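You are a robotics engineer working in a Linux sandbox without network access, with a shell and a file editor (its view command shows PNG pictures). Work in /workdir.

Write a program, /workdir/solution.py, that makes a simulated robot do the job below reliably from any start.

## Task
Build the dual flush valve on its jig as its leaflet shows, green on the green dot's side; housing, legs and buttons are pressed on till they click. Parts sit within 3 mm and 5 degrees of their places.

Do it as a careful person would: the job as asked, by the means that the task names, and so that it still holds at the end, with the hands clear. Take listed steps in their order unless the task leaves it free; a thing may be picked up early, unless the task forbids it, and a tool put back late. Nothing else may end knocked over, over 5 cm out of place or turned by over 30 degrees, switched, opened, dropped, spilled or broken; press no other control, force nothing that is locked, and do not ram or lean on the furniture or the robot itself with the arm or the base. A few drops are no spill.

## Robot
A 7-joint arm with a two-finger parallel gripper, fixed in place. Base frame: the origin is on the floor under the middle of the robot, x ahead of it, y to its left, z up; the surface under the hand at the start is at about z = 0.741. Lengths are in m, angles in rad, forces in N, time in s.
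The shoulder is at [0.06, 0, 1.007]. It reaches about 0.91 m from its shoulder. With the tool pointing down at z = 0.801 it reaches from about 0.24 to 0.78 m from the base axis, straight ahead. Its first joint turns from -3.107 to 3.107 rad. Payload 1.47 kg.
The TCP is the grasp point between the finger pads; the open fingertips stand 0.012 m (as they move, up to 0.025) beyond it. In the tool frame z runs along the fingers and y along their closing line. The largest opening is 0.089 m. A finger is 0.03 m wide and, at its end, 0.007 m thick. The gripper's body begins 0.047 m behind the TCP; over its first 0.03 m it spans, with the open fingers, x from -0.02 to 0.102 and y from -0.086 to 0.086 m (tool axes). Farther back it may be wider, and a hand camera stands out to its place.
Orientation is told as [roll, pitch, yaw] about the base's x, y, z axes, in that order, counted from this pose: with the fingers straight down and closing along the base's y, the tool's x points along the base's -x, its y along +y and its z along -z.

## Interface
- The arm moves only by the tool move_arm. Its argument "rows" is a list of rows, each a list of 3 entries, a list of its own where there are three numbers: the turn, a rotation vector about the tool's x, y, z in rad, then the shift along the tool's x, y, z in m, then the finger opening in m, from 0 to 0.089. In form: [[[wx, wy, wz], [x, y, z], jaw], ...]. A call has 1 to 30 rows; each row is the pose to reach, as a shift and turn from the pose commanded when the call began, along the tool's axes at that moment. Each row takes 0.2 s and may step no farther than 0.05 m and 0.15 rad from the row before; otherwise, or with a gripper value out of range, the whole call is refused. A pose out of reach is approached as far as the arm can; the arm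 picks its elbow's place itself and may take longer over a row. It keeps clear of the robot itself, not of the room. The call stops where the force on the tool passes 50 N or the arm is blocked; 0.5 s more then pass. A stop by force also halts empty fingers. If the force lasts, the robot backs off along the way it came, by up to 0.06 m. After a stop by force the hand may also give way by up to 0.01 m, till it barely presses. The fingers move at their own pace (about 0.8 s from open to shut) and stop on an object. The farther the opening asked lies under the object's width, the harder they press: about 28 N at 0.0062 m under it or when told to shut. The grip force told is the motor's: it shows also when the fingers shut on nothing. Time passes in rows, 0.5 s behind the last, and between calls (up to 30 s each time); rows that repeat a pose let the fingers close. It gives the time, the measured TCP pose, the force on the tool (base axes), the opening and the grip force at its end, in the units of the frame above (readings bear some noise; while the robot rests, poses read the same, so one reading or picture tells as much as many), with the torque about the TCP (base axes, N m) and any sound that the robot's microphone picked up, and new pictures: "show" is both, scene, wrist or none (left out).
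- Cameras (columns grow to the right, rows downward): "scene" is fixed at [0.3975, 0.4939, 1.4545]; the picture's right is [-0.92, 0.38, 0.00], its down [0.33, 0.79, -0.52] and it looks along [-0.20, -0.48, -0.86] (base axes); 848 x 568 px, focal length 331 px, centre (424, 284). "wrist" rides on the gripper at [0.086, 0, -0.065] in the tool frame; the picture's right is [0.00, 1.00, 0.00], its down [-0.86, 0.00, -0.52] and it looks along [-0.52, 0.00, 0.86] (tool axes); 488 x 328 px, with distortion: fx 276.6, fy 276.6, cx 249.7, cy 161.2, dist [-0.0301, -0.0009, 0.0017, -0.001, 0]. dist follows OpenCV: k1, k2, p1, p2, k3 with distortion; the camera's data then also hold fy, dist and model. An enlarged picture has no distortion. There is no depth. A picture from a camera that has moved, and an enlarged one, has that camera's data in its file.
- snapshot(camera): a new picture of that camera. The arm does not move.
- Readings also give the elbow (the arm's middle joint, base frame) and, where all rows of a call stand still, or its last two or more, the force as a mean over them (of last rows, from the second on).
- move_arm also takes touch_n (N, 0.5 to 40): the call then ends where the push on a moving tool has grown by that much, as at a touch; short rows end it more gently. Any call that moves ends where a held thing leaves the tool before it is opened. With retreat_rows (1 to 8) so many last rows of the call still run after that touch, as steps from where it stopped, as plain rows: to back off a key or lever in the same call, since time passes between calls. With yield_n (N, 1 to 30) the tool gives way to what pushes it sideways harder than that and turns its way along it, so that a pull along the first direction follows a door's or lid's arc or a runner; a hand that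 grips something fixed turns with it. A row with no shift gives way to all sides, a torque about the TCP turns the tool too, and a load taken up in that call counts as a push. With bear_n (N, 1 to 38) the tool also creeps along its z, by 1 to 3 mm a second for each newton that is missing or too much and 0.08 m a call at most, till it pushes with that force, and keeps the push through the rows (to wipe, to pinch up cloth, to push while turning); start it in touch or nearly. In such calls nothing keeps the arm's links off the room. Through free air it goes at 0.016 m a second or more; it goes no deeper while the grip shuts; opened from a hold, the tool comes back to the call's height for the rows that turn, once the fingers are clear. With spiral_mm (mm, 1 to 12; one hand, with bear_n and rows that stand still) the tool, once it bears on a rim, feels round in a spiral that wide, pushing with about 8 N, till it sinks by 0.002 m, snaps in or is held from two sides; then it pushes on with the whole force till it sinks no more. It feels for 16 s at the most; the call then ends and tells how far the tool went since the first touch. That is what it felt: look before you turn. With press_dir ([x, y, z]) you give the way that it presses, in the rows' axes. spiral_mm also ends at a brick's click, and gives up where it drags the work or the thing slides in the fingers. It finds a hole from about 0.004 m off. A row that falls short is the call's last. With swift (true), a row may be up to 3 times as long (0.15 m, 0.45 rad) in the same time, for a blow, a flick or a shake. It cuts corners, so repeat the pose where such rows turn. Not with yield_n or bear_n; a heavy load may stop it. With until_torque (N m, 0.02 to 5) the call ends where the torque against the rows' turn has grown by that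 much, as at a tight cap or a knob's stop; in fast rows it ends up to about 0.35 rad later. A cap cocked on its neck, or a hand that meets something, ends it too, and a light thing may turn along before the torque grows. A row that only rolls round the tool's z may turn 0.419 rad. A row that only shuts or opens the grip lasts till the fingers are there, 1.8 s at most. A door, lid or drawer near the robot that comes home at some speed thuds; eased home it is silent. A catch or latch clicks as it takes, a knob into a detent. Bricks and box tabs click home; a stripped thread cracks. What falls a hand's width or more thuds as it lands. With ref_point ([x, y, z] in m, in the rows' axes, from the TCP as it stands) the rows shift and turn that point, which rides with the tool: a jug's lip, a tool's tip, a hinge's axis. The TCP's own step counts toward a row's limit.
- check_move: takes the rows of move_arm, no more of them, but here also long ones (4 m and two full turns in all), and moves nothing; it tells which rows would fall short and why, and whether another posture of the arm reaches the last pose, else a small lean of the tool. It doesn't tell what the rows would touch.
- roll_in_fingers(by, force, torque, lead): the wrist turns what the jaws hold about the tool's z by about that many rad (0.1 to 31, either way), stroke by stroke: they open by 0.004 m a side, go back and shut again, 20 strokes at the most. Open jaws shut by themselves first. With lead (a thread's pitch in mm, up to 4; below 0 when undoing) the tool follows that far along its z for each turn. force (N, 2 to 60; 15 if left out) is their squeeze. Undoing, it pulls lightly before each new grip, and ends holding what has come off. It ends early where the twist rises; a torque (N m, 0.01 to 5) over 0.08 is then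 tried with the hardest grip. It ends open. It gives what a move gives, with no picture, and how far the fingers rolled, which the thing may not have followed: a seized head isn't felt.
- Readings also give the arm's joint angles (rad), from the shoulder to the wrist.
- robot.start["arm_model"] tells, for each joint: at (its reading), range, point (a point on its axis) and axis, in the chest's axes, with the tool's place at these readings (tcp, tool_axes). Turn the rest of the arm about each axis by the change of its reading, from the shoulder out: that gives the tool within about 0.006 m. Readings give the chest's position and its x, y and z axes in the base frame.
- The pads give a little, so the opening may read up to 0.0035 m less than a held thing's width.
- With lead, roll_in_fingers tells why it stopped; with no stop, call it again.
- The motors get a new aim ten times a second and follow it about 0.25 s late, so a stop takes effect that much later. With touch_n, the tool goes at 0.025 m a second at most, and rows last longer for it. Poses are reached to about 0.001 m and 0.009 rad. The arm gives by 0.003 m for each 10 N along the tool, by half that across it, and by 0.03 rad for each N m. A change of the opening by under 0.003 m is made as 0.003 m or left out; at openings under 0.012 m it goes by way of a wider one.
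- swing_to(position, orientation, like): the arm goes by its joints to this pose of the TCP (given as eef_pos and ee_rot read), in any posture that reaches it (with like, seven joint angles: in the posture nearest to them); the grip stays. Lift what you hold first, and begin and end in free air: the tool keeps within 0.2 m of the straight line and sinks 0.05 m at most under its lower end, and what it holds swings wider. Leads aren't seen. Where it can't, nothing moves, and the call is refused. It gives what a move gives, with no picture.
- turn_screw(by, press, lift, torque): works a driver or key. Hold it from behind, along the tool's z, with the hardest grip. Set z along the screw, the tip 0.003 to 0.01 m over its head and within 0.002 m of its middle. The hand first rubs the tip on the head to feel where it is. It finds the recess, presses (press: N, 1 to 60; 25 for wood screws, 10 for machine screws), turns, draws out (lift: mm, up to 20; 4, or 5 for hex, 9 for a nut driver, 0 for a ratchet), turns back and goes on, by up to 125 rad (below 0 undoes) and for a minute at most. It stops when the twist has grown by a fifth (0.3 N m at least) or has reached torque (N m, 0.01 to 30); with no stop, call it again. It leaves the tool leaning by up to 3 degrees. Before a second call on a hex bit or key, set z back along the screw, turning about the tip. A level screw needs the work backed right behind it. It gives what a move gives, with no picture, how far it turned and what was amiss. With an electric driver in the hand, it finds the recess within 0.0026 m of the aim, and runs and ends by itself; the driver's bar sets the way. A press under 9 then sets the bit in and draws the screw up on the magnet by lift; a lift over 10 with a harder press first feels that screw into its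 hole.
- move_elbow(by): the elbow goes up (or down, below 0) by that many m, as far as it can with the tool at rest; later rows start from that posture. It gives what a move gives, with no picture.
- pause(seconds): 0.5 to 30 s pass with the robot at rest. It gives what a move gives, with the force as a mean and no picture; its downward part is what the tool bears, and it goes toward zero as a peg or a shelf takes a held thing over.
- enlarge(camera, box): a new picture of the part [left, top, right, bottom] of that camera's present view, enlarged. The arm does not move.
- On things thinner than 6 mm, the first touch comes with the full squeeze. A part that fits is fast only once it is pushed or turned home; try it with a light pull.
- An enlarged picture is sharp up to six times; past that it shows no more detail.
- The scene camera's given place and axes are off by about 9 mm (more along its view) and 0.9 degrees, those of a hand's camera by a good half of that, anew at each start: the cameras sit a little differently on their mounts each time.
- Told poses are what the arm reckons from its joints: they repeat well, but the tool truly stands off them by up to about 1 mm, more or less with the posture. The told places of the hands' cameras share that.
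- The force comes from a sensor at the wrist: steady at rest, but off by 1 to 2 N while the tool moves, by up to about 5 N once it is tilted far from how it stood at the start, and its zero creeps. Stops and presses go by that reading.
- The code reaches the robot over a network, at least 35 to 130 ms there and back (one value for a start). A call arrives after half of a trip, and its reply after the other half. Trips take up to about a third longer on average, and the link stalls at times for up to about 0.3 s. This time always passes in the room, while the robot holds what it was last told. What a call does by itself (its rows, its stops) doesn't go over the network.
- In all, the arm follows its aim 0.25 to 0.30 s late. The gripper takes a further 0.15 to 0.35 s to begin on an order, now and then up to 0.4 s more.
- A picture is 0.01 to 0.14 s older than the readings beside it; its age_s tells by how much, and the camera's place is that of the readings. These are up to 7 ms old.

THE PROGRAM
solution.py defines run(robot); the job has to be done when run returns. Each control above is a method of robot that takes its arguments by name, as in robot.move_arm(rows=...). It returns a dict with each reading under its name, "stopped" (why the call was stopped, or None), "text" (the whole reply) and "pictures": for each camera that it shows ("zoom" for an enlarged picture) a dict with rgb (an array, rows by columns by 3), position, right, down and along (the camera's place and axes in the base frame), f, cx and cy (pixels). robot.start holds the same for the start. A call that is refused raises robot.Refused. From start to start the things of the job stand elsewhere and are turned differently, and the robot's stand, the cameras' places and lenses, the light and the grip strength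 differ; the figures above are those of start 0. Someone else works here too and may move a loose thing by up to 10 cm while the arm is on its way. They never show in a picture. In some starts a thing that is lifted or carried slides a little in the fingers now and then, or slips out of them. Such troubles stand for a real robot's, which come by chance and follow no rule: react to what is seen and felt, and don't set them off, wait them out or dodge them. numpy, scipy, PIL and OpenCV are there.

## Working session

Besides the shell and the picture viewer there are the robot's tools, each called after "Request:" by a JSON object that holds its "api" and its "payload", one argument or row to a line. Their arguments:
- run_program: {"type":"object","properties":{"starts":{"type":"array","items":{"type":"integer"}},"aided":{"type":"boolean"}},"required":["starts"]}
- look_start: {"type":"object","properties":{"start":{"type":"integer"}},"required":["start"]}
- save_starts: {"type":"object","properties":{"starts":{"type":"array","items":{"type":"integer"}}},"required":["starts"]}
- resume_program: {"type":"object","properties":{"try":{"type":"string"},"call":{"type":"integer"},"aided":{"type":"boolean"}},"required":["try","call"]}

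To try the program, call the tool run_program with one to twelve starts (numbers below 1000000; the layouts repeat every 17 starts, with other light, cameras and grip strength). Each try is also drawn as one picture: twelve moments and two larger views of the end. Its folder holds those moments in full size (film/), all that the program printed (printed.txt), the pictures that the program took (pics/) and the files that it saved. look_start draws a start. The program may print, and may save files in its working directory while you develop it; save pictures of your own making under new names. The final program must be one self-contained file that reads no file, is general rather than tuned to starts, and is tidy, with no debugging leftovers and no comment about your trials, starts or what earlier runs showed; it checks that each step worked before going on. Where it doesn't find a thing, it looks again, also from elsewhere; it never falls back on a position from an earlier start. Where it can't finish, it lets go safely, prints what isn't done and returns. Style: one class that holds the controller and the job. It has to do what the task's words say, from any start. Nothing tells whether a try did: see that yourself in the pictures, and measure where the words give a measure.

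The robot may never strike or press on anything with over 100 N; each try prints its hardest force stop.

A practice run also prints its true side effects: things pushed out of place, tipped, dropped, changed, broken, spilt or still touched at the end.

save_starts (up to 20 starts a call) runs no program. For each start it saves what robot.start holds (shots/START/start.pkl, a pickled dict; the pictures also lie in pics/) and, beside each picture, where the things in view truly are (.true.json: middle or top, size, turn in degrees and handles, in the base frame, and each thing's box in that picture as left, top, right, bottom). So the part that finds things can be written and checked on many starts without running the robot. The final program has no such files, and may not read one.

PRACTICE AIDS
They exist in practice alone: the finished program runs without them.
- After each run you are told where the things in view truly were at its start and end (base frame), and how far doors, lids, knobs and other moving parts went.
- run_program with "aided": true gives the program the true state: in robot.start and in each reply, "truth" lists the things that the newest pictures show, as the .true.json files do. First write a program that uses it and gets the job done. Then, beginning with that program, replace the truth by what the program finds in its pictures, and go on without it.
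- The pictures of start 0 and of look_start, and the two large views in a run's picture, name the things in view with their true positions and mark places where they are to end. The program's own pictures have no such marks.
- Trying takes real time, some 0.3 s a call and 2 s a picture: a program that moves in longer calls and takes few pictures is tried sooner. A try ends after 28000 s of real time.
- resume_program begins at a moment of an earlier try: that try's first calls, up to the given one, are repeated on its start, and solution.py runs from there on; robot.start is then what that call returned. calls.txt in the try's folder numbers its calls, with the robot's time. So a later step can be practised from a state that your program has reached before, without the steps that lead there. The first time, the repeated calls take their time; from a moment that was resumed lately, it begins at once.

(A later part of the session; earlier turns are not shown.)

```bash
cd /workdir; cat src/3_vision.py
```

```text
# ---------------------------------------------------------------- vision

def make_view(picture):
    """A distortion-free picture with the camera's told pose; `pose` takes the calibrated one."""
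    told = rigid(1000 * np.asarray(picture["position"]))
    told[:3, :3] = Rotation.from_matrix(np.c_[picture["right"], picture["down"], picture["along"]]).as_matrix()
    rgb = cv2.GaussianBlur(picture["rgb"].astype(np.float32), (0, 0), 0.7)
    image = 20 * np.sqrt(rgb + 10)
    grain = np.percentile(norm(np.diff(image, axis=1), axis=2), 40)
    return Record(rgb=rgb, image=image, grain=max(grain, 0.6), told=told, pose=told, f=picture["f"],
                  centre=np.array([picture["cx"], picture["cy"]]) - 0.5, blockers=[])


def stitch(pictures):
    """Joins enlarged pictures that were taken from one place."""
    f = pictures[0]["f"]
    lows = np.array([(-p["cx"] / p["f"], -p["cy"] / p["f"]) for p in pictures]) * f
    sizes = np.array([np.array(p["rgb"].shape[1::-1]) / p["f"] for p in pictures]) * f
    size = tuple(((lows + sizes).max(0) - lows.min(0)).astype(int))
    total = 1e-6
    for picture, low in zip(pictures, lows):
        scale, rgb = f / picture["f"], picture["rgb"]
        weight = np.outer(np.bartlett(rgb.shape[0]), np.bartlett(rgb.shape[1]))[..., None]
        placing = np.c_[scale * np.eye(2), low - lows.min(0) + (scale - 1) / 2]
        total = total + cv2.warpAffine(np.dstack([rgb * weight, weight]), placing, size)
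    cx, cy = -lows.min(0)
    return {**pictures[0], "rgb": total[..., :3] / total[..., 3:], "cx": cx, "cy": cy}


def project(view, points):
    local = carry(inv(view.pose), points)
    return local[..., :2] / np.maximum(local[..., 2:], 1) * view.f + view.centre


def in_picture(view, points):
    pixels = project(view, points)
    return ((pixels > 3) & (pixels < np.array(view.rgb.shape[1::-1]) - 4)).all(-1)


def sample(image, pixels):
    return cv2.remap(image, pixels.astype(np.float32), None, cv2.INTER_CUBIC, borderMode=cv2.BORDER_REPLICATE)


def edge_points(form, eye=None, pitch=1.5):
    """Points and tangents of a shape's edges; given an eye, also of its flanks' outline."""
    points, tangents, lines = [], [], list(form.lines)
    for x, y, z, radius in form.rings:
        ring = circle(x, y, z, radius, max(24, int(2 * np.pi * radius / pitch)))
        points.append(ring)
        tangents.append(np.cross((0, 0, 1), ring - (x, y, z)) / radius)
    counts = [max(3, int(norm(np.subtract(*line)) / pitch)) for line in lines]
    for x, y, radius, low, high in form.posts if eye is not None and form.flank else ():
        away = np.hypot(eye[0] - x, eye[1] - y)
        if high - low > 10 and away > radius + 10:
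            for sign in (-1, 1):
                angle = np.arctan2(eye[1] - y, eye[0] - x) + sign * np.arccos(radius / away)
                at = (x + radius * np.cos(angle), y + radius * np.sin(angle))
                lines.append(((*at, low), (*at, high)))
                counts.append(int(min(high - low, form.flank + radius) / pitch))
    for (start, end), count in zip(np.array(lines, float), counts):
        points.append(np.linspace(start, end, count + 2)[1:-1])
        tangents.append(np.tile(unit(end - start), (count, 1)))
    return np.vstack(points), np.vstack(tangents)


def hidden(form, pose, points, eye, margin):
    """Which points lie behind or in a shape's body, grown by margin, as seen from the eye (or one eye each)."""
    points, eye = carry(inv(pose), points), carry(inv(pose), eye)
    rays = eye - points + 1e-9
    result = np.zeros(len(points), bool)
    for low, high in form.boxes:
        cuts = np.sort([(np.subtract(low, margin) - points) / rays, (np.add(high, margin) - points) / rays], axis=0)
        result |= np.maximum(cuts[0].max(1), 0) < np.minimum(cuts[1].min(1), 1)
    for x, y, radius, low, high in form.posts:
        offsets, flat = points[:, :2] - (x, y), (rays[:, :2] ** 2).sum(1)
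        middle = -(offsets * rays[:, :2]).sum(1) / flat
        half = np.sqrt(np.maximum(middle ** 2 - ((offsets ** 2).sum(1) - (radius + margin) ** 2) / flat, 0))
        cuts = np.sort((np.array([[low - margin], [high + margin]]) - points[:, 2]) / rays[:, 2], axis=0)
        result |= np.maximum(np.maximum(cuts[0], middle - half), 0) < np.minimum(np.minimum(cuts[1], middle + half), 1)
    return result


def in_sight(view, points, others=()):
    seen = in_picture(view, points)
    for form, pose in [*view.blockers, *others]:
        seen &= ~hidden(form, pose, points, view.pose[:3, 3], 1.0)
    return seen


def edge_profiles(view, form, pose, reach, others=()):
    """The picture's contrast across each visible edge point, out to reach on either side."""
    eye = view.pose[:3, 3]
    points, tangents = edge_points(form, carry(inv(pose), eye))
    points, tangents = carry(pose, points), tangents @ pose[:3, :3].T
    facing = ~hidden(form, pose, points, eye, -0.3)
    seen = facing & in_sight(view, points, others)
    if seen.sum() < 8:
        return None
    points, tangents = points[seen], tangents[seen]
    normals = unit(np.cross(tangents, points - eye))
    pixel = np.median((points - eye) @ view.pose[:3, 2]) / view.f
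    count = int(2 * reach / pixel) + 6
    offsets = np.arange(-count, count + 1) * pixel / 2
    across = points[:, None] + offsets[:, None] * normals[:, None]
    strips = sum(sample(view.image, project(view, across + step * pixel * tangents[:, None])) for step in (-1, 0, 1))
    contrast = norm(strips[:, 2:] - strips[:, :-2], axis=2) / (3 * view.grain)
    return Record(points=points, normals=normals, offsets=offsets[1:-1], contrast=contrast, pixel=pixel,
                  share=seen.sum() / facing.sum())


def nearest_edges(profiles, window):
    """For each edge point: the offset of the likeliest edge in the picture, and the trust in it."""
    before, peak, after = profiles.contrast[:, :-2], profiles.contrast[:, 1:-1], profiles.contrast[:, 2:]
    offsets = profiles.offsets[1:-1] + profiles.pixel / 4 * np.clip(
        (after - before) / np.maximum(2 * peak - before - after, 1e-6), -1, 1)
    window = max(window, 0.8 * profiles.pixel)
    trust = ((peak >= before) & (peak > after)) * peak ** 2 / (peak ** 2 + 12) * np.exp(-(offsets / window) ** 2 / 2)
    best = np.arange(len(trust)), trust.argmax(1)
    return offsets[best], trust[best]


def leverage(profiles, frame):
    """How far each edge point moves across its edge for each shift and turn of the frame."""
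    points, normals = carry(inv(frame), profiles.points), profiles.normals @ frame[:3, :3]
    return np.c_[normals, np.cross(points, normals)]


def nudged(pose, frame, change):
    return frame @ rigid(change[:3], change[3:]) @ inv(frame) @ pose


def coarse_change(view, form, pose, frame, spans, others):
    """The change of pose within +-spans at which the edges meet the most contrast."""
    first = edge_profiles(view, form, pose, 0, others)
    if first is None:
        return np.zeros(6)
    levers = leverage(first, frame)
    profiles = edge_profiles(view, form, pose, (np.abs(levers) @ spans).max(), others)
    counts = np.minimum(np.abs(levers).max(0) * spans / max(0.35, 0.7 * first.pixel), 14).astype(int)
    changes = np.array(list(product(*(np.arange(-n, n + 1) / max(n, 1) * s for n, s in zip(counts, spans)))))
    strength = ndimage.gaussian_filter1d(profiles.contrast / (profiles.contrast + 8), 0.4 / first.pixel, axis=1)
    scores = np.zeros(len(changes))
    for lever, row in zip(levers, strength):
        scores += row[np.rint(changes @ lever * 2 / first.pixel).astype(int) + len(row) // 2]
    return changes[np.argmax(scores * (1 - 0.03 * ((changes / (spans + 1e-9)) ** 2).sum(1)))]


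def fit(views, form, pose, spans, spreads, frame=None, others=(), windows=(0.8, 0.6, 0.4, 0.3, 0.3)):
    """Fits a shape to pictures.

    The search covers +-spans and is then refined, held to the first guess by the spreads; both are
    shifts and turns of the frame. Gives the pose, the share of the visible edges that the pictures
    bear out (support), the share of the edges that is visible, and the count of their points.
    """
    frame = pose if frame is None else frame
    total = coarse_change(views[0], form, pose, frame, np.array(spans, float), others)
    prior = np.diag(1 / np.maximum(spreads, 1e-5) ** 2)
    found = trusts = []
    for window in windows:
        moved, moved_frame = nudged(pose, frame, total), nudged(frame, frame, total)
        found = [p for p in (edge_profiles(view, form, moved, 2 * window, others) for view in views) if p]
        if not found:
            return Record(pose=pose, support=0.0, share=0.0, count=0)
        normal, right, trusts = prior.copy(), -prior @ total, []
        for profiles in found:
            offsets, trust = nearest_edges(profiles, window)
            levers = leverage(profiles, moved_frame)
            weighted = levers.T * trust / (0.2 + profiles.pixel) ** 2
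            normal += weighted @ levers
            right += weighted @ offsets
            trusts.append(trust)
        total = total + np.linalg.solve(normal, right)
    trust = np.concatenate(trusts)
    return Record(pose=nudged(pose, frame, total), support=trust.mean(), share=max(p.share for p in found),
                  count=len(trust))


def spot_colours(view, points, others=()):
    points = points[in_sight(view, points, others)]
    return sample(view.rgb, project(view, points)[None])[0] + 4 if len(points) else None


def has_colour(rgb, colour, white):
    red, green, blue = np.moveaxis(np.log(np.maximum(rgb, 1) / white), -1, 0)
    return np.all([(low <= tint) & (tint <= high)
                   for tint, (low, high) in zip((red - green, blue - green), COLOURS[colour])], axis=0)


def colours_agree(view, form, pose, white, others=()):
    """Whether a shape's spots have their colours; with no white given, its own white spots set the balance."""
    if white is None:
        white = np.median(sample(view.rgb, project(view, carry(pose, form.spots["white"]))[None])[0] + 4, axis=0)
    seen = {colour: spot_colours(view, carry(pose, points), others) for colour, points in form.spots.items()}
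    return all(rgb is None or has_colour(rgb, colour, white).mean() >= 0.5 for colour, rgb in seen.items())


def edge_field(image, faint):
    """An image's edges as complex numbers with twice the gradient's angle, and a size that levels off at 1."""
    field = ((np.gradient(image, axis=1) + 1j * np.gradient(image, axis=0)) ** 2).sum(2)
    return field / (np.abs(field) + faint ** 2)


def proposals(view, form, foot, yaws, count, cell=1.25):
    """Likely upright poses of a shape at a given height: its level edges are correlated with the picture."""
    rows, columns = view.rgb.shape[:2]
    corners = np.c_[(np.array(list(product((0, columns), (0, rows)))) - view.centre) / view.f, np.ones(4)]
    rays, eye = corners @ view.pose[:3, :3].T, view.pose[:3, 3]
    ground = upright((*eye[:2], foot), np.arctan2(view.pose[1, 0], view.pose[0, 0]))
    seen = np.clip(carry(inv(ground), eye + rays * (foot - eye[2]) / np.minimum(rays[:, 2:], -0.1)), -480, 480)
    axes = [low + cell * np.arange(fft.next_fast_len(int((high - low) / cell) + 2))
            for low, high in zip(seen.min(0)[:2], seen.max(0)[:2])]
    x, y = np.meshgrid(*axes)
    points, tangents = edge_points(form, pitch=cell)
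    points, tangents = points[points[:, 2] > 2], tangents[points[:, 2] > 2]
    levels, spectra = np.round(points[:, 2] / 4), {}
    for level in np.unique(levels):
        plane = carry(ground, np.dstack([x, y, np.full(x.shape, points[levels == level, 2].mean())]))
        field = edge_field(sample(view.image, project(view, plane)), 7 * view.grain)
        spectra[level] = fft.fft2(field * in_picture(view, plane))
    best, best_yaw = np.zeros(x.shape), np.zeros(x.shape)
    for yaw in yaws:
        cells = np.rint(carry(upright((0, 0, 0), yaw), points) / cell).astype(int)
        slants = -((tangents[:, 0] + 1j * tangents[:, 1]) * np.exp(1j * yaw)) ** 2 / len(points)
        spectrum = 0
        for level, picture in spectra.items():
            template, at = np.zeros(x.shape, np.complex64), levels == level
            np.add.at(template, (cells[at, 1] % x.shape[0], cells[at, 0] % x.shape[1]), slants[at])
            spectrum = spectrum + picture * np.conj(fft.fft2(template))
        score = fft.ifft2(spectrum).real
        best_yaw[score > best] = yaw
        best = np.maximum(best, score)
    peaks = np.flatnonzero((best == ndimage.maximum_filter(best, 13)) & (best > 0.18))
    peaks = peaks[np.argsort(-best.flat[peaks])[:count]]
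    return [ground @ upright((x.flat[i], y.flat[i], 0), best_yaw.flat[i]) for i in peaks]


def detect(view, form, table, white, height_span=0):
    """The fits of an upright thing that a picture bears out in outline and colour, best first."""
    length = max((abs(start[0]) for start, _ in form.lines), default=0)
    turn = 4 / length if length else 0
    yaws, halves = (np.arange(0, np.pi, turn), (0, np.pi)) if length else ([0], [0])
    spans = np.array([3, 3, height_span, 0, 0, turn])
    fits = [fit([view], form, pose @ upright((0, 0, 0), half), spans, 3 * spans)
            for pose in proposals(view, form, table, yaws, 8) for half in halves]
    fits = [f for f in fits if f.support > 0.45 and f.share > 0.6 and colours_agree(view, form, f.pose, white)]
    return sorted(fits, key=lambda f: -f.support)


def silhouette(view, form, pose):
    """The pixels that a shape's body covers."""
    mask = np.zeros(view.rgb.shape[:2], np.uint8)
    solids = [box_corners([box]) for box in form.boxes]
    solids += [np.r_[circle(x, y, low, radius, 16), circle(x, y, high, radius, 16)]
               for x, y, radius, low, high in form.posts]
    for corners in solids:
        if lowest(inv(view.pose) @ pose, corners) > 5:
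            cv2.fillConvexPoly(mask, cv2.convexHull(project(view, carry(pose, corners)).astype(np.int32)), 1)
    return mask > 0


def clutter(view, colour, white, outset):
    """Where in a picture the bench had a colour already at the outset, leaving aside the parts that stood on it."""
    corners = np.array(rectangle(100, 100, outset.places["bench"][2, 3]))[:, 0] + (*view.pose[:2, 3], 0)
    tinted, seen = 0, 0.2
    for old in outset.views:
        bodies = old.blockers + [(SHAPES[name], pose) for name, pose in outset.places.items() if SHAPES[name].spots]
        free = ~ndimage.maximum_filter(np.any([silhouette(old, *body) for body in bodies], axis=0), 9)
        tint = ndimage.maximum_filter(has_colour(old.rgb + 4, colour, white), 5) & free
        warp = cv2.getPerspectiveTransform(*(np.float32(project(camera, corners)) for camera in (old, view)))
        tint, free = (cv2.warpPerspective(np.float32(mask), warp, view.rgb.shape[1::-1]) for mask in (tint, free))
        tinted, seen = tinted + tint, seen + free
    return np.minimum(1.5 * tinted / seen, 1)


def clues(view, name, white, places, outset):
    """Maps of a picture for finding a fallen part: its colours, and the edges that nothing known accounts for."""
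    pixel, form = (view.pose[2, 3] - places["bench"][2, 3]) / view.f, SHAPES[name]
    colours = np.float32([has_colour(view.rgb + 4, colour, white) * (1 - 0.75 * clutter(view, colour, white, outset))
                          for colour in (form.tint, *dots_of(form))])
    colours[:, silhouette(view, BEFORE_BENCH, places["bench"])] = 0
    unexplained = np.ones_like(colours[0])
    free = ndimage.minimum_filter(~silhouette(view, *view.blockers[0]), 9, mode="constant")
    for other, pose in places.items():
        covered = ndimage.maximum_filter(silhouette(view, SHAPES[other], pose), int(3 / pixel))
        if other in ("bench", "leaflet"):
            free &= ~covered
            continue
        colours[:, covered] *= {"jig": 0.6, "block": 1}.get(other, 0.3)
        edges = edge_profiles(view, from_all_sides(SHAPES[other]), pose, 0)
        for centre in project(view, edges.points) if edges else ():
            cv2.circle(unexplained, np.rint(centre).astype(int), int(1.8 / pixel), 0.2, -1)
    beside = ndimage.maximum_filter(colours.max(0) * free, int(3 / pixel))
    edges = edge_field(view.image, 4 * view.grain) * unexplained * beside * free
    return Record(view=view, edges=edges, colours=colours, free=free, pixel=pixel)


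def dots_of(form):
    return [colour for colour in ("green", "blue") if colour in form.spots and colour != form.tint]


def spread(weights, count):
    """Indices that are spread evenly by their weights."""
    return np.searchsorted(np.cumsum(weights), (np.arange(count) + 0.5) / count * np.sum(weights))


def outlooks(name, random, count=200):
    """What a part shows to eyes all round it.

    For each eye: 48 points along its edges, a step on from each, 20 points that face the eye, and its dots.
    A mirror-bright part stands out from its surroundings only where it faces the eye.
    """
    heights, angles = 1 - (np.arange(count) + 0.5) * 2 / count, 2.39996 * np.arange(count)
    ways = np.c_[np.sqrt(1 - heights[:, None] ** 2) * np.c_[np.cos(angles), np.sin(angles)], heights]
    form, outline, hull = from_all_sides(SHAPES[name]), from_all_sides(SHAPES[name]), HULLS[name]
    mirror_post = form.posts and not SHAPES[name].flank
    outline.posts = np.reshape(form.posts, (-1, 5)) * (1, 1, 0.72 if mirror_post else 1, 1, 1)
    facets, shown = hull.points[hull.simplices], []
    areas = norm(np.cross(facets[:, 1] - facets[:, 0], facets[:, 2] - facets[:, 0]), axis=1)
    dots = [form.spots[colour].mean(0) for colour in dots_of(form)]
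    for way in ways:
        eye = carry(PARTS[name].middle, 400 * way)
        points, tangents = edge_points(outline, None if mirror_post and abs(way[2]) > 0.8 else eye, 0.6)
        seen = ~hidden(form, np.eye(4), points, eye, -0.3) | (tangents[:, 2] > 0.9) & bool(mirror_post)
        if form.boxes and not SHAPES[name].flank:
            face = hull.equations[np.argmax(hull.equations[:, :3] @ way)]
            seen = seen * (0.1 + (points @ face[:3] + face[3] > -1))
        picks = spread(norm(np.cross(tangents, way), axis=1) * seen, 48)
        facing = facets[spread(areas * np.maximum(hull.equations[:, :3] @ way, 0) ** 6, 20)]
        body = np.einsum("nk,nkj->nj", random.dirichlet((1, 1, 1), 20), facing)
        shown.append(np.vstack([points[picks], points[picks] + tangents[picks], body, *dots]).T)
    return Record(ways=np.float32(ways), points=np.float32(shown))


def likeness(clue_maps, sights, poses, blur):
    """For many poses of a part at once, how well the pictures' blurred clues match its edges and its colours."""
    total, seen = np.zeros((2, len(poses)))
    for maps in clue_maps:
        sigma, view = blur / maps.pixel, maps.view
        edges = sigma * ndimage.gaussian_filter(maps.edges, sigma, truncate=2.5)
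        edges, tint = edges / (np.abs(edges) + 0.7), ndimage.gaussian_filter(maps.colours[0], sigma / 2)
        dots = [ndimage.maximum_filter(colour, int(sigma) + 1) for colour in maps.colours[1:]]
        for batch in np.array_split(np.arange(len(poses)), len(poses) // 2000 + 1):
            local = np.float32(inv(view.pose) @ poses[batch])
            eyes = unit(-np.einsum("nij,ni->nj", local[:, :3, :3], local[:, :3, 3]))
            points = local[:, :3, :3] @ sights.points[(eyes @ sights.ways.T).argmax(1)] + local[:, :3, 3:]
            pixels = (points[:, 0] + 1j * points[:, 1]) * (view.f / points[:, 2]) + complex(*view.centre + 0.5)
            cells = np.ravel_multi_index((pixels.imag.astype(int), pixels.real.astype(int)), tint.shape, mode="clip")
            slants, free = (pixels[:, 48:96] - pixels[:, :48]) ** 2, maps.free.take(cells)
            match = -(edges.take(cells[:, :48]) * slants.conj()).real / (np.abs(slants) + 1e-6)
            tinted = np.maximum(tint.take(cells[:, 96:116]), ~free[:, 96:116]).mean(1)
            total[batch] += (match * free[:, :48]).mean(1) * np.minimum(0.4 + tinted, 1)
            seen[batch] += free[:, :48].mean(1)
            for index, dot in enumerate(dots, 116):
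                total[batch] += 0.12 * (dot.take(cells[:, index]) - 0.5) * free[:, index] * (eyes[:, 2] > 0.12)
    return total / (seen + 0.5)


def hovering(name, poses, table):
    """How far a part in these poses is above the nearest level that it can rest on: bench, block, jig or valve."""
    feet = (np.float32(poses[:, 2, :3]) @ np.float32(HULLS[name].points.T)).min(1) + poses[:, 2, 3] - table
    gaps = feet[:, None] - (0, 23, 30, 40, 105, 161, 174, PARTS[name].slot[2, 3] if PARTS[name].peg else 0)
    gaps[poses[:, 2, 2] ** 2 < 0.9, -1] = np.inf
    return gaps[np.arange(len(gaps)), np.abs(gaps).argmin(1)]


def restfulness(name, poses, table):
    return 1 - np.minimum(hovering(name, poses, table) ** 2 / 60, 0.25)


def laid_flat(name, pose, table):
    """The nearest pose in which a part rests on one of its sides."""
    middle, planes = PARTS[name].middle, HULLS[name].equations
    side = planes[np.argmax(planes[:, :3] @ pose[2, :3] / (planes @ middle[:, 3])), :3]
    axis = np.cross(side, -pose[2, :3])
    pose = pose @ middle @ rigid(turn=unit(axis) * np.arctan2(norm(axis), -side @ pose[2, :3])) @ inv(middle)
    return raised(pose, -hovering(name, pose[None], table)[0])


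def scatter(name, clue_maps, supports, random, count=80000):
    """Poses of a part as it might lie or lean on the supporting points, most of them where clues are dense."""
    spec, promise = PARTS[name], np.full(len(supports), 1e-9)
    for maps in clue_maps:
        density = ndimage.uniform_filter(np.abs(maps.edges) ** 3, int((spec.width + 8) / maps.pixel), mode="constant")
        pixels = project(maps.view, supports + (0, 0, min(spec.width, spec.top) / 2))
        promise = np.maximum(promise, ndimage.map_coordinates(density, pixels.T[::-1], order=0))
    rests = np.array([stance.pose[:3, :3] for stance in stances(name)])
    leans = random.normal(0, 0.4, (count, 3)) * (random.random((count, 1)) < 0.4)
    middles = np.tile(np.eye(4), (count, 1, 1))
    middles[:, :3, :3] = (Rotation.from_rotvec(np.outer(random.uniform(-np.pi, np.pi, count), (0, 0, 1)))
                          * Rotation.from_rotvec(leans)).as_matrix() @ random.choice(rests, count)
    middles[:, :3, 3] = supports[spread(promise, count)] + random.normal(0, 1, (count, 3))
    middles[:, 2, 3] -= (np.float32(middles[:, 2, :3]) @ np.float32(HULLS[name].points - spec.middle[:3, 3]).T).min(1)
    return middles @ inv(spec.middle)


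def sift(name, poses, judge, random):
    """Breeds a crowd of guesses at a part's pose down to the best few for each side that it may lie on."""
    spec, size = PARTS[name], radius_of(name)
    for blur, count in ((3, 160), (3, 100), (2.5, 60), (2, 40), (1.5, 25), (1.2, 16), (1, 10), (0.8, 2)):
        middles = poses @ spec.middle
        marks = np.c_[middles[:, :3, 3], 15 * middles[:, :3, 2], 15 * middles[:, :3, 0] * (not spec.round)]
        sides, kept = np.abs(middles[:, 2, :3]).argmax(1), ([], [], [])
        for index in np.argsort(-judge(poses, blur)):
            kin = kept[sides[index]]
            if len(kin) < count and norm(marks[kin] - marks[index], axis=1).min(initial=99) > 7:
                kin.append(index)
        best, middles = poses[sum(kept, [])], np.repeat(middles[sum(kept, [])], 2000 // count, axis=0)
        steps = random.normal(0, blur, (len(middles), 6)) * random.random((len(middles), 1))
        steps[::2000 // count] = 0
        middles[:, :3, 3] += steps[:, :3] * (1.3, 1.3, 2)
        turns = Rotation.from_rotvec(steps[:, 3:] * (2.5, 2.5, 1.3) / size)
        middles[:, :3, :3] = turns.as_matrix() @ middles[:, :3, :3]
        poses = middles @ inv(spec.middle)
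    return best


def fit_freely(name, views, pose, others, spans=(0, 0, 0, 0, 0, 0)):
    """Fits a part that may lie or lean in any way."""
    spec, form = PARTS[name], from_all_sides(SHAPES[name])
    level = upright((pose @ spec.middle)[:3, 3])
    pose = fit(views, form, pose, spans, (3, 3, 1, 0.05, 0.05, 0.2), level, others, (1.5, 1)).pose
    return fit(views, form, pose, np.zeros(6), (3, 3, 3, 0.2, 0.2, 0.2 * (not spec.round)), pose @ spec.middle, others,
               (0.8, 0.5, 0.3))


def find_fallen(name, views, supports, places, white, outset):
    """The best fit of a part that lies in any way near the supporting points."""
    spec, table, random = PARTS[name], places["bench"][2, 3], np.random.default_rng(0)
    clue_maps, sights = [clues(view, name, white, places, outset) for view in views], outlooks(name, random)
    others = [(SHAPES[other], pose) for other, pose in places.items() if other != "leaflet"]

    def judge(poses, blur):
        middles = poses[:, :3] @ spec.middle[:, 3]
        room = np.min([distances(form, carry(inv(at), middles)) for form, at in others], axis=0)
        unlikely = (room < 0.35 * min(spec.width, spec.top)) | (carry(inv(places["bench"]), middles)[:, 1] < BENCH_EDGE)
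        return likeness(clue_maps, sights, poses, blur) * restfulness(name, poses, table) - 0.3 * unlikely

    def best_of(fits):
        for found, score in zip(fits, judge(np.array([found.pose for found in fits]), 0.8)):
            outline = found.support * np.sqrt(found.share) * restfulness(name, found.pose[None], table)[0]
            found.merit = 1.5 * score + outline + 0.05 * found.pose[2, 2] * (not spec.round)
        _D.all = fits  #D
        return max(fits, key=lambda found: found.merit)

    guesses = sift(name, scatter(name, clue_maps, supports, random), judge, random)
    best = best_of([fit_freely(name, views, guess, others) for guess in guesses] + [
        fit_freely(name, views, laid_flat(name, guess, table), others, (6, 6, 0, 0, 0, 0.12)) for guess in guesses])
    return best_of([fit_freely(name, views, best.pose @ spec.middle @ rigid(turn=half) @ inv(spec.middle), others)
                    for half in np.pi * np.eye(4, 3, -1)])


def find_leaflet(views, jig):
    """The pose behind the jig at which the leaflet's outline parts bright paper from its surroundings."""
    points, tangents = edge_points(SHAPES["leaflet"], pitch=15)
    inward = np.cross(unit(np.cross(tangents[0], tangents[len(tangents) // 2])), tangents)
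    places = np.array(list(product(range(-330, 60, 4), range(165, 260, 3), [0])))
    best = Record(pose=None, support=0.0)
    for yaw in np.arange(-0.2, 0.21, 0.02):
        steps, counts = 0, 0
        for view in views:
            inner, outer = (carry(jig, carry(upright((0, 0, 0), yaw), points + side * inward) + places[:, None])
                            for side in (4, -4))
            bright, dim = (np.maximum(sample(view.rgb, project(view, at)).min(2), 1) for at in (inner, outer))
            seen = in_picture(view, outer)
            steps, counts = steps + (np.clip(2 * np.log(bright / dim), -1, 1) * seen).sum(1), counts + seen.sum(1)
        scores = steps / (counts + 20)
        if scores.max() > best.support:
            best = Record(pose=jig @ upright(places[scores.argmax()], yaw), support=scores.max())
    return best


def solve_mount(jig, jig_views, finger_views):
    """One step towards the camera's true place on the hand, and the jig's pose, from pictures of both."""
    normal = np.diag(1 / np.array([8, 8, 8, 0.015, 0.015, 0.015, 50, 50, 50, 0.001, 0.001, 1]) ** 2)
    right, supports = np.zeros(12), []
    for view, form, pose in [(v, SHAPES["jig"], jig) for v in jig_views] + [
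            (v, finger_edges(v.opening), v.tool) for v in finger_views]:
        seen = fit([view], form, pose, (6, 6, 6, 0, 0, 0), (20, 20, 20, 0.03, 0.03, 0.03))
        supports.append(seen.support)
        if seen.support > 0.5:
            profiles = edge_profiles(view, form, seen.pose, 1)
            offsets, trust = nearest_edges(profiles, 0.3)
            offsets += ((profiles.points - carry(pose @ inv(seen.pose), profiles.points)) * profiles.normals).sum(1)
            levers = np.c_[-leverage(profiles, view.pose), leverage(profiles, jig) * (pose is jig)]
            weighted = levers.T * trust / (0.2 + profiles.pixel) ** 2 * (0.2 if pose is jig else 1)
            normal += weighted @ levers
            right += weighted @ offsets
    step = np.linalg.solve(normal, right)
    return rigid(step[:3], step[3:6]), jig @ rigid(step[6:9], step[9:]), supports
```

```bash
cd /workdir; sed -n 1,470p src/4_job.py
```

```text
# ---------------------------------------------------------------- the job

ARM_SPAN = 638
LOOK_DOWN = 0.544
HOPS = [(0, 0), (0, 0), (1.5, 0), (-1.5, 0), (0, 1.3), (0, -1.3), (3, 0), (-3, 0),
        (1.8, 1.3), (-1.8, -1.3), (1.8, -1.3), (-1.8, 1.3), (4.5, 0), (-4.5, 0)]
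SURVEY_SPOTS = [(-210, -60), (230, -90), (200, 110), (0, -130), (-330, 20), (380, 20), (0, 40), (-150, -190)]


class Setback(Exception):
    """A step did not work out; it is worth so many tries."""

    def __init__(self, message, tries=5):
        super().__init__(message)
        self.tries = tries


def crampedness(gap):
    """A cost for leaving little room."""
    return 1.2 * max(12 - gap, 0) + 2.5 * max(5 - gap, 0) if gap > 1 else np.inf


class ValveBuilder:
    def __init__(self, robot):
        self.robot = robot
        self.clicked = False
        start = robot.start
        self.read(start)
        self.jaw = self.opening
        self.shoulder = 1000 * (np.array(start["chest position"]) + start["arm_model"]["point"][0])
        self.lens = start["pictures"]["wrist"]
        self.camera = inv(self.tool) @ make_view(self.lens).told
        self.mount_error = np.eye(4)
        self.white = self.table = self.outset = None
        self.places = {}
        self.to_do = list(PARTS)
        self.mounted = set()
        self.fallen = set()
        self.tumbled = set()
        self.known_ends = {}
        self.tried_grips = []
        self.missed_grips = 0
        self.false_leads = []
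        self.held = None

    # ------------------------------------------------------------ moving

    def read(self, reply):
        self.tool = tool_pose(1000 * np.array(reply["eef_pos"]), 0)
        self.tool[:3, :3] = Rotation.from_euler("xyz", reply["ee_rot"]).as_matrix() @ self.tool[:3, :3]
        self.opening = 1000 * reply["grip_width"]
        self.force = np.array(reply["wrist_force"])
        self.joints = reply["joint angles"]
        self.listen(reply)

    def listen(self, reply):
        self.clicked |= any(sound in str(reply.get("heard")) for sound in ("snap", "click"))
        return reply

    def follow(self, poses, **options):
        """Runs through poses, one a row, counted from where the tool is. Tells whether it got through."""
        origin = self.tool
        size = 30 if "touch_n" in options else 22
        for first in range(0, len(poses), size):
            batch = poses[first:first + size]
            steps = [twist(inv(origin) @ pose) for pose in batch]
            reply = self.robot.move_arm(
                rows=[[step[3:].tolist(), (step[:3] / 1000).tolist(), self.jaw / 1000] for step in steps], **options)
            self.read(reply)
            self.check_hold(reply["stopped"])
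            if reply["stopped"]:
                return False
            origin = batch[-1]
        return True

    def azimuth(self, pose):
        return np.arctan2(*(pose[:2, 3] - self.shoulder[:2])[::-1])

    def wrist_turn(self, tool):
        """About how far the last joint is turned from its middle."""
        turn = wrap(lean_and_yaw(tool)[1] - self.azimuth(tool) - np.pi)
        return wrap(turn + self.joints[6]) - self.joints[6] if tool is self.tool else turn

    def line(self, start, goal, step=35):
        """Poses along a straight line, turning the way that the last joint allows."""
        (lean, yaw), (end_lean, _) = lean_and_yaw(start), lean_and_yaw(goal)
        turn = self.wrist_turn(goal) - self.wrist_turn(start) + self.azimuth(goal) - self.azimuth(start)
        shift = goal[:3, 3] - start[:3, 3]
        count = int(max(norm(shift) / step, (abs(turn) + norm(end_lean - lean)) / 0.13)) + 1
        return [rigid(start[:3, 3] + share * shift, lean + share * (end_lean - lean))
                @ tool_pose((0, 0, 0), yaw + share * turn) for share in np.arange(1, count + 1) / count]

    def move(self, goal, step=35, **options):
        return self.follow(self.line(self.tool, goal, step) + [goal], **options)

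    def settle(self, goal, point=(0, 0, 0)):
        """Moves, and corrects the tool's place till a point that rides with it lies where the goal puts it."""
        self.move(goal, 8)
        for _ in range(2):
            error = carry(goal, point) - carry(self.tool, point)
            if norm(error[:2]) > 0.6:
                self.move(rigid(0.7 * error) @ self.tool)

    def set_jaw(self, opening):
        self.jaw = float(np.clip(opening, 0, 89))
        self.follow([self.tool] * 3)

    def raise_elbow(self):
        """Brings the elbow back up when it has drifted to one side."""
        if 0.4 < abs(self.joints[2]) < 1.5:
            q, t, was = np.array(self.joints), _D.t, self.tool  #D
            self.read(self.robot.move_elbow(by=0.2))
            LOG("   elbow", q, np.array(self.joints), _D.t - t, apart(was, self.tool))  #D

    def unwind(self):
        """Swings the arm out of a twisted posture; the hand has to be high in free air."""
        if abs(self.joints[2]) >= 1.5:
            q, t, was = np.array(self.joints), _D.t, self.tool  #D
            turn = Rotation.from_matrix((self.tool @ inv(tool_pose((0, 0, 0), 0)))[:3, :3])
            self.read(self.robot.swing_to(
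                position=(self.tool[:3, 3] / 1000).tolist(), orientation=turn.as_euler("xyz").tolist(),
                like=[float(self.azimuth(self.tool)), 0, 0, 1.6, 0, 1, self.joints[6]]))
            LOG("NOTE swing", q.round(1), np.round(self.joints, 1), _D.t - t, apart(was, self.tool))  #D

    # ------------------------------------------------------------ planning

    def wrist(self, tool):
        flange = carry(tool, (0, 0, -247))
        outward = flange - self.shoulder
        return flange - 76 * unit(outward - tool[:3, 2] * (outward @ tool[:3, 2]))

    def forearm(self, wrist):
        """The way from the wrist to the elbow, which the arm keeps up."""
        span = self.shoulder - wrist
        upward = unit(np.cross(span, np.cross((0, 0, 1), span)))
        return 0.56 * span + upward * np.sqrt(max(650 ** 2 - span @ span, 0)) / 2

    def overreach(self, tool):
        return norm(self.wrist(tool) - self.shoulder) - ARM_SPAN

    def strain(self, tool):
        """A cost for how near a pose brings the wrist to its limits; it is infinite out of reach."""
        wrist, turn = self.wrist(tool), abs(self.wrist_turn(tool))
        span = self.shoulder - wrist
        bend = np.cross(unit(self.forearm(wrist)), tool[:3, 2]) @ unit(np.cross((0, 0, 1), span))
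        if norm(span) > ARM_SPAN or norm(span[:2]) < 130 or bend < 0.25 or turn > 2.9:
            return np.inf
        return 20 * (max(turn - 2.4, 0) + max(0.45 - bend, 0))

    def drawn_in(self, tool, by=0):
        """A pose moved towards the robot by that much, and further till the arm reaches it."""
        inward = unit((self.shoulder - tool[:3, 3]) * (1, 1, 0))
        while self.overreach(rigid(by * inward) @ tool) > 0 and by < 400:
            by += 5
        return rigid(by * inward) @ tool

    def things(self, *but):
        return [(SHAPES[name], pose) for name, pose in self.places.items() if name not in but]

    def obstacles(self, *but):
        return np.vstack([np.zeros((0, 3))] + [carry(pose, SURFACES[name])
                                               for name, pose in self.places.items() if name not in but])

    def clearance(self, tool, opening, points, held=None):
        """The least gap that the hand, what it holds and the forearm keep from the points and the bench top."""
        local = carry(inv(tool), points)
        local = local[(np.abs(local[:, :2]) < 150).all(1) & (local[:, 2] < 160)]
        wrist = self.wrist(tool)
        gaps = [distance(hand_shape(opening), local), distance(CAMERA_SHAPE, local),
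                min(lowest(tool, HAND_CORNERS) - 4, wrist[2] - 60) - self.table]
        if held:
            gaps += [distance(SHAPES[held.name], carry(inv(held.pose), local)),
                     lowest(tool @ held.pose, SURFACES[held.name]) - self.table]
        hinge = 100 * unit(np.cross(self.shoulder - wrist, tool[:3, 2]))
        for start, axis in ((wrist, self.forearm(wrist)), (wrist - hinge / 2, hinge)):
            along = np.clip((points - start) @ axis / (axis @ axis), 0, 1)
            gaps.append(norm(points - start - along[:, None] * axis, axis=1).min(initial=200) - 52)
        return min(gaps)

    def route(self, start, goal):
        """The corners of the lowest way between two poses that keeps clear of everything known."""
        points, opening = self.obstacles(), max(self.jaw, self.opening)
        ends = [(pose[:3, 3], self.clearance(pose, opening, points, self.held)) for pose in (start, goal)]

        def exits(pose, height):
            """Ways up from a pose, with their costs: straight, slanting towards the robot, or backing out first."""
            over, back = raised(pose, height - pose[2, 3]), backed(pose, 90)
            yield 0, [self.drawn_in(over)]
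            yield 110, [self.drawn_in(over, 110)]
            if pose[2, 2] > -0.97 and self.overreach(back) < 0:
                yield 130, [back, self.drawn_in(raised(back, max(height - back[2, 3], 0)))]

        def spare_room(pose):
            wanted = min(18, *(max(0.8 * gap + 0.1 * norm(pose[:2, 3] - place[:2]),
                                   min(0.15 * norm(pose[:3, 3] - place), 1.5)) for place, gap in ends))
            return (self.clearance(pose, opening, points, self.held) - wanted) / max(wanted, 1.5)

        level = max(start[2, 3], goal[2, 3])
        ways = [(rise + cost + goal_cost, [start, *up, *down[::-1], goal]) for rise in range(0, 281, 20)
                for (cost, up), (goal_cost, down) in product(exits(start, level + rise), exits(goal, level + rise))]
        best = Record(spare=-0.7, corners=None)
        for _, corners in sorted(ways, key=lambda way: way[0]):
            spare = np.inf
            for pose in (pose for leg in zip(corners, corners[1:]) for pose in self.line(*leg, step=12)):
                spare = min(spare, spare_room(pose))
                if spare <= best.spare:
                    break
            else:
                best = Record(corners=corners, spare=spare)
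                best.cost = _  #D
            if best.spare >= 0:
                break
        LOG("   route", getattr(best, "cost", -1), 0, 0, round(best.spare, 2), [round(g) for _, g in ends])  #D
        if not best.corners:
            raise Setback("there is no clear way for the hand")
        return best.corners[1:]

    def travel(self, *goals):
        if not self.held:
            self.raise_elbow()
        corners, poses = [self.tool], []
        for goal in goals:
            corners += self.route(corners[-1], goal)
        for start, end in zip(corners, corners[1:]):
            if not np.allclose(start, end):
                poses += self.line(start, end, 25 if self.held else 35) + [end]
        if not self.follow(poses):
            raise Setback("the arm was stopped on its way")
        if apart(self.tool, goals[-1]) > 3:
            self.move(goals[-1])
        if apart(self.tool, goals[-1]) > 8:
            raise Setback("the arm fell short of its goal")

    def grip_at(self, name, way, hold, along):
        """The tool pose that has the pads as near a part's middle, or along from it, as the fingertips allow.

        They stay clear of what the part lies on now, and by hold above its foot once it is in its stance.
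        Gives None if the pads would then miss the part.
        """
        spec, pose, stance = PARTS[name], way.turned, way.stance
        tip, tips = fingertip(stance.width), tip_corners(stance.width)
        core = carry(stance.pose, np.linspace((0, 0, 1), (0, 0, spec.top - 1), 100)) + (along, 0, 0)
        tool, foot = rigid(core.mean(0)) @ way.hand @ rigid((0, 0, 15 - tip)), lowest(stance.pose, SURFACES[name])
        tool = raised(tool, max(foot + hold - lowest(tool, tips), 0))
        if lowest(tool, HAND_CORNERS) < foot + 8:
            return None
        tool = pose @ inv(stance.pose) @ tool
        tool = raised(tool, max(max(lowest(pose, SURFACES[name]), self.table) + 0.7 - lowest(tool, tips), 0))
        x, _, z = carry(inv(tool) @ pose @ inv(stance.pose), core).T
        on_pads = np.minimum(tip - z, 15 - np.abs(x)).max() > 1.2
        snug = distance(hand_shape(stance.width + 2), carry(inv(tool) @ pose, SURFACES[name])) > 0
        return tool if on_pads and snug else None

    def grip_ways(self, name, pose):
        """The ways to turn the hand to a part, each with the part's stance and the hand's pose to it, and a cost.

        Far, cramped or fallen parts call for a leaning hand. An oblong part may be gripped askew: it then
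        turns into line as the fingers close.
        """
        spec, standing = PARTS[name], tilt_of(pose) < 0.1
        either_end = spec.reversible and not standing and name not in self.known_ends
        ends = [pose, turned_over(spec, pose)] if either_end else [pose]
        spins = np.arange(-12, 12) if spec.round else np.arange(-3, 4) if standing else np.zeros(1)
        hands = [(pitch, tool_pose((0, 0, 0), side, pitch)) for side in (0, np.pi) for pitch in np.arange(-9, 10) / 8.93]
        wanted = [stance for stance in stances(name) if not (standing and stance.short)]
        for end, spin, stance in product(ends, spins * np.pi / 12, wanted):
            skew = 0 if spec.round else abs(spin)
            turned = end @ upright((0, 0, 0), spin + np.arctan2(end[2, 1], end[2, 0]) * (spec.round and not standing))
            upended = turned @ inv(stance.pose)
            for pitch, hand in hands:
                tool = upended @ hand
                if tool[2, 2] < -0.497 and not (stance.rolls and pitch):
                    leans = np.array([np.pi - tilt_of(tool), abs(pitch)])
                    cost = (8 * (leans + leans ** 2).sum() - 2.5 * pitch + 12 * skew + 30 * abs(tool[2, 1])
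                            + abs(abs(self.wrist_turn(tool)) - np.pi / 2) + 45 * stance.short)
                    yield Record(cost=cost, turned=turned, skew=skew, stance=stance, hand=hand)

    def plan_grip(self, name, pose, limit=np.inf):
        """How a part is best gripped to be set upright, nearer to upright or in the open, if under a cost limit."""
        spec, standing, options = PARTS[name], tilt_of(pose) < 0.1, []
        lift = spec.stroke + 10 if name in self.mounted else 26 if spec.peg and standing else 8
        holds = [spec.hold] if standing else spec.hold - np.array([15, 27, 39]) if spec.peg else [1.5]
        for way in self.grip_ways(name, pose):
            shifts = way.stance.length * np.array([0, -0.2, 0.2, -0.4, 0.4] if way.stance.length > 60 else [0])
            for (rank, hold), along, play in product(enumerate([1] if way.stance.short else holds), shifts, (14, 6)):
                options.append((way.cost + 2 * rank + abs(along) / 2 + (14 - play) / 4, way, hold, along, play))
        body, points, others = carry(pose, SURFACES[name]), self.obstacles(name), self.things(name)
        points = points[(points[:, 2] > body[:, 2].min() + 1) & (norm(points - body.mean(0), axis=1) < 480)]
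        best = None
        for cost, way, hold, along, play in sorted(options, key=lambda option: option[0]):
            if cost >= limit:
                break
            opening = (way.stance.width + 32 * np.sin(way.skew)) / np.cos(way.skew) + play
            tool = None if opening > 89 or way.skew and along else self.grip_at(name, way, hold, along)
            if tool is None or cost + self.strain(tool) >= limit or self.overreach(raised(tool, lift)) > 0:
                continue
            gap = self.clearance(tool, opening, points)
            if way.skew:
                gap = min(gap, distance(spec.form, carry(inv(way.turned), points)))
            if cost + crampedness(gap) >= limit:
                continue
            eye = (tool @ self.camera)[:3, 3]
            cost += sum(12 * (apart(tool, tried) < 40) for tried in self.tried_grips)
            cost += 15 * np.any([hidden(*thing, body[::5], eye, -1) for thing in others], 0).mean()
            rise = body[:, 2].max() + 14 - lowest(tool, tip_corners(way.stance.width))
            for way_out in (0, 0, rise), rise * tool[:3, 2] / tool[2, 2]:
                path = self.line(tool, rigid(way_out) @ tool, 6)
                room = min(gap, *(self.clearance(at, opening, points) for at in [raised(tool, lift), *path[::-2]]))
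                total = cost + crampedness(room) + max(self.strain(tool), self.strain(path[-1]))
                if total < limit and min(distance(hand_shape(opening), carry(inv(at), body)) for at in path) > 1:
                    limit = total - 0.5
                    best = Record(cost=total, tool=tool, above=path[-1], lift=lift, opening=opening, turned=way.turned,
                                  stance=way.stance)
                    best.info = (np.arcsin(way.hand[2, 0]), self.wrist_turn(tool), room, way.skew, play, norm(way_out[:2]), along, way.stance.short, np.pi - tilt_of(tool))  #D
        return best

    def shove_length(self, name, lane, bearing, points):
        """A cost and a length for pushing a part along a lane to where it and a hand above it have the most room."""
        spec, pose, ends = PARTS[name], self.places[name], [(np.inf, 0)]
        core = SURFACES[name][::3] - spec.middle[:3, 3]
        core = carry(pose @ spec.middle, core * (1 - 2 / np.abs(core).max(0)))
        for far in range(12, 145, 12):
            shift = rigid(far * lane[:3, 0])
            if carry(inv(self.places["bench"]) @ shift, core)[:, 1].min() < BENCH_EDGE + 15 or any(
                    distance(form, carry(inv(at) @ shift, core)) == 0 for form, at in self.things(name)):
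                break
            hands = [shift @ tool_pose(lane[:3, 3] + (0, 0, 27), bearing + side) for side in (0, np.pi)]
            room = min(25, distance(spec.form, carry(inv(shift @ pose), points)),
                       10 + max(self.clearance(hand, spec.width + 6, points) for hand in hands))
            ends.append((abs(far - 24) / 8 - 3 * room, far))
        return min(ends)

    def plan_shove(self, name):
        """The ends of a stroke with shut fingers that pushes a hemmed-in part into the open."""
        spec, pose, points = PARTS[name], self.places[name], self.obstacles(name)
        foot, fingers = max(lowest(pose, SURFACES[name]), self.table), surface(hand_shape(0))
        points = points[points[:, 2] > foot + 1]
        axis = pose[:3, 2 if spec.round or abs(pose[2, 0]) > 0.7 else 0]
        bearing, strokes = np.arctan2(axis[1], axis[0]), []
        for heading in np.arange(16) * np.pi / 8:
            lane = upright((*middle_of(name, pose)[:2], foot), bearing + heading)
            lane_cost, far = self.shove_length(name, lane, bearing, points)
            along, across, heights = carry(inv(lane) @ pose, SURFACES[name]).T
            for lean, quarters in product((0, 0.35, 0.7), range(4)):
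                hand = rigid(turn=lean * (inv(lane) @ self.places["bench"])[:3, 0]) @ tool_pose(0, quarters * np.pi / 2)
                pusher = carry(hand, fingers)
                pusher = pusher[pusher[:, 2] < pusher[:, 2].min() + min(heights.max(), 20)]
                low, high, wide = pusher.min(0), pusher.max(0), np.ptp(pusher[:, 1]) / 2
                for aside in 0, -0.85 * wide, 0.85 * wide, 0.8 * across.min(), 0.8 * across.max():
                    rear = along[np.abs(across - aside) < wide + 2].min(initial=0)
                    start, end = (lane @ rigid((x - high[0], aside - low[1] - wide, 1.5 - low[2])) @ hand
                                  for x in (rear - 4, rear + far))
                    cost = lane_cost + 20 * spec.round * abs(np.sin(heading)) + 0.6 * abs(aside) - wide / 2 + 30 * lean
                    strokes.append(Record(cost=cost, start=start, end=end))
        best = Record(cost=np.inf)
        for stroke in sorted(strokes, key=lambda stroke: stroke.cost):
            if stroke.cost >= best.cost:
                break
            corners = [backed(stroke.start, 40), stroke.start, stroke.end, backed(stroke.end, 40)]
            stroke.cost += max(map(self.strain, corners))
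            stroke.cost += sum(25 * (apart(stroke.start, tried) < 40) for tried in self.tried_grips)
            if stroke.cost < best.cost and self.clearance(stroke.start, 0, points) > 1:
                path = corners + self.line(stroke.start, stroke.end, 12)
                stroke.cost += crampedness(min(self.clearance(at, 0, points) for at in path))
                best = stroke if stroke.cost < best.cost else best
        if best.cost == np.inf:
            raise Setback(f"the hand cannot get at the {name}", tries=3)
        LOG("NOTE shove", best.cost, (best.end - best.start)[:3, 3], np.pi - tilt_of(best.start))  #D
        return best.start, best.end

    def plan_rest(self):
        """A free place for the held part in its stance, turned so that it can be gripped well there."""
        name, stance, points = self.held.name, self.held.stance, self.obstacles()
        stance = rigid((*-middle_of(name, stance)[:2], -lowest(stance, SURFACES[name]))) @ stance
        spots = carry(self.places["bench"], list(product(range(-330, 301, 30), range(-180, 91, 30), [0])))
        rooms = np.array([norm((points - spot)[:, :2], axis=1).min() for spot in spots]) - radius_of(name)
        costs = norm((spots - self.tool[:3, 3])[:, :2], axis=1) / 20 + np.maximum(70 - rooms, 0) / 2
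        costs[rooms < 5], options = np.inf, []
        while costs.min() < np.inf and len(options) < 30:
            spot = spots[costs.argmin()]
            for rest in (upright(spot, yaw) @ stance for yaw in np.arange(12) * np.pi / 6):
                tool = rest @ inv(self.held.pose)
                cost = (costs.min() + self.strain(tool) + abs(self.wrist_turn(tool) - self.wrist_turn(self.tool))
                        + crampedness(self.clearance(raised(tool, 4), self.opening + 14, points) - 4))
                options += [Record(cost=cost, rest=rest)] if cost < np.inf else []
            costs[norm(spots - spot, axis=1) < 80] = np.inf
        best = Record(cost=np.inf)
        for option in sorted(options, key=lambda option: option.cost):
            if option.cost < best.cost:
                grip = self.plan_grip(name, laid_flat(name, option.rest, self.table), best.cost - option.cost)
                best = Record(cost=option.cost + grip.cost, rest=option.rest) if grip else best
        if best.cost == np.inf:
            raise Setback(f"there is no room to set the {name} down")
        LOG("  rest plan", best.cost, carry(inv(self.places["jig"]), best.rest[:3, 3]))  #D
        return best.rest

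    def plan_seat(self, name):
        """The held part's pose on the jig, turned so that the hand has the most room."""
        spec, jig, points = PARTS[name], self.places["jig"], self.obstacles()
        if not spec.round:
            return spec.seat
        options = []
        for yaw in np.arange(16) * np.pi / 8:
            seat = spec.seat @ upright((0, 0, 0), yaw - yaw_of(inv(self.held.pose)))
            tools = [raised(jig @ seat @ inv(self.held.pose), up) for up in (self.let_go_height() + 6, spec.stroke + 30)]
            strain = max(map(self.strain, tools))
            if strain < np.inf:
                gap = min(self.clearance(tool, spec.width + 8, points) for tool in tools)
                cost = (strain + 3 * max(5 - gap, 0) + 4 * abs(np.sin(yaw)) + 0.1 * np.cos(yaw) * spec.seat[0, 3]
                        + 0.3 * abs(self.wrist_turn(tools[0]) - self.wrist_turn(self.tool)))
                options.append(Record(cost=cost, seat=seat))
                options[-1].info = (yaw, gap)  #D
        if not options:
            raise Setback(f"the arm cannot bring the {name} over its seat")
        best = min(options, key=lambda option: option.cost)
        LOG("  seat plan", np.array([best.cost, *best.info]))  #D
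        return best.seat

    def let_go_height(self):
        """How far above its seat the held part has to be let go, as the fingers cannot follow it further."""
        spec = PARTS[self.held.name]
        tips = lowest(inv(self.held.pose), [(x, 0, fingertip(self.opening)) for x in (-15, 15)])
        return spec.stroke + 3 - tips if spec.peg and tips < spec.stroke else spec.drop

    # ------------------------------------------------------------ looking

    def enlarged(self, box):
        reply = self.robot.enlarge(camera="wrist", box=[int(round(edge)) for edge in box])
        return self.listen(reply)["pictures"]["zoom"]

    def view_of(self, picture):
        view = make_view(picture)
        view.pose, view.tool, view.opening = view.told @ self.mount_error, self.tool, self.opening
        view.blockers = [(hand_shape(self.opening), self.tool)]
        return view

    def look(self, points=None, margin=12):
        """A picture enlarged round the points, or else the whole picture."""
        size = np.array(self.lens["rgb"].shape[1::-1])
        low, high = np.zeros(2), size
        if points is not None:
            pixels = project(Record(pose=self.tool @ self.camera @ self.mount_error, f=self.lens["f"],
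                                    centre=(self.lens["cx"], self.lens["cy"])), points)
            low, high = np.clip(pixels.min(0) - margin, 0, size), np.clip(pixels.max(0) + margin, 0, size)
            extent = np.minimum(max(*(high - low), size[0] / 6), size)
            low = np.clip((low + high - extent) / 2, 0, size - extent)
            high = low + extent
        return self.view_of(self.enlarged([*low, *high]))

    def look_at(self, name, pose, margin=12):
        return self.look(carry(pose, SURFACES[name]), margin)

    def overview(self):
        """The whole picture at twice its resolution."""
        size = np.tile(self.lens["rgb"].shape[1::-1], 2)
        return self.view_of(stitch([self.enlarged(size * (x, y, x + 0.512, y + 0.512))
                                    for x, y in product((0, 0.488), repeat=2)]))

    def hover(self, place, height):
        """Brings the camera over a place, looking straight down between the open fingers."""
        over = upright((*place[:2], self.table + height))
        tool = tool_pose((0, 0, 0), self.azimuth(over) + np.pi, LOOK_DOWN)
        tool = self.drawn_in(rigid(over[:3, 3] - (tool @ self.camera)[:3, 3]) @ tool)
        points = self.obstacles()
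        while self.clearance(tool, 89, points) < 25:
            tool = self.drawn_in(raised(tool, 20))
        while norm((self.wrist(tool) - self.shoulder)[:2]) < 160:
            tool = rigid(10 * unit((over[:3, 3] - self.shoulder) * (1, 1, 0))) @ tool
        self.travel(tool)
```

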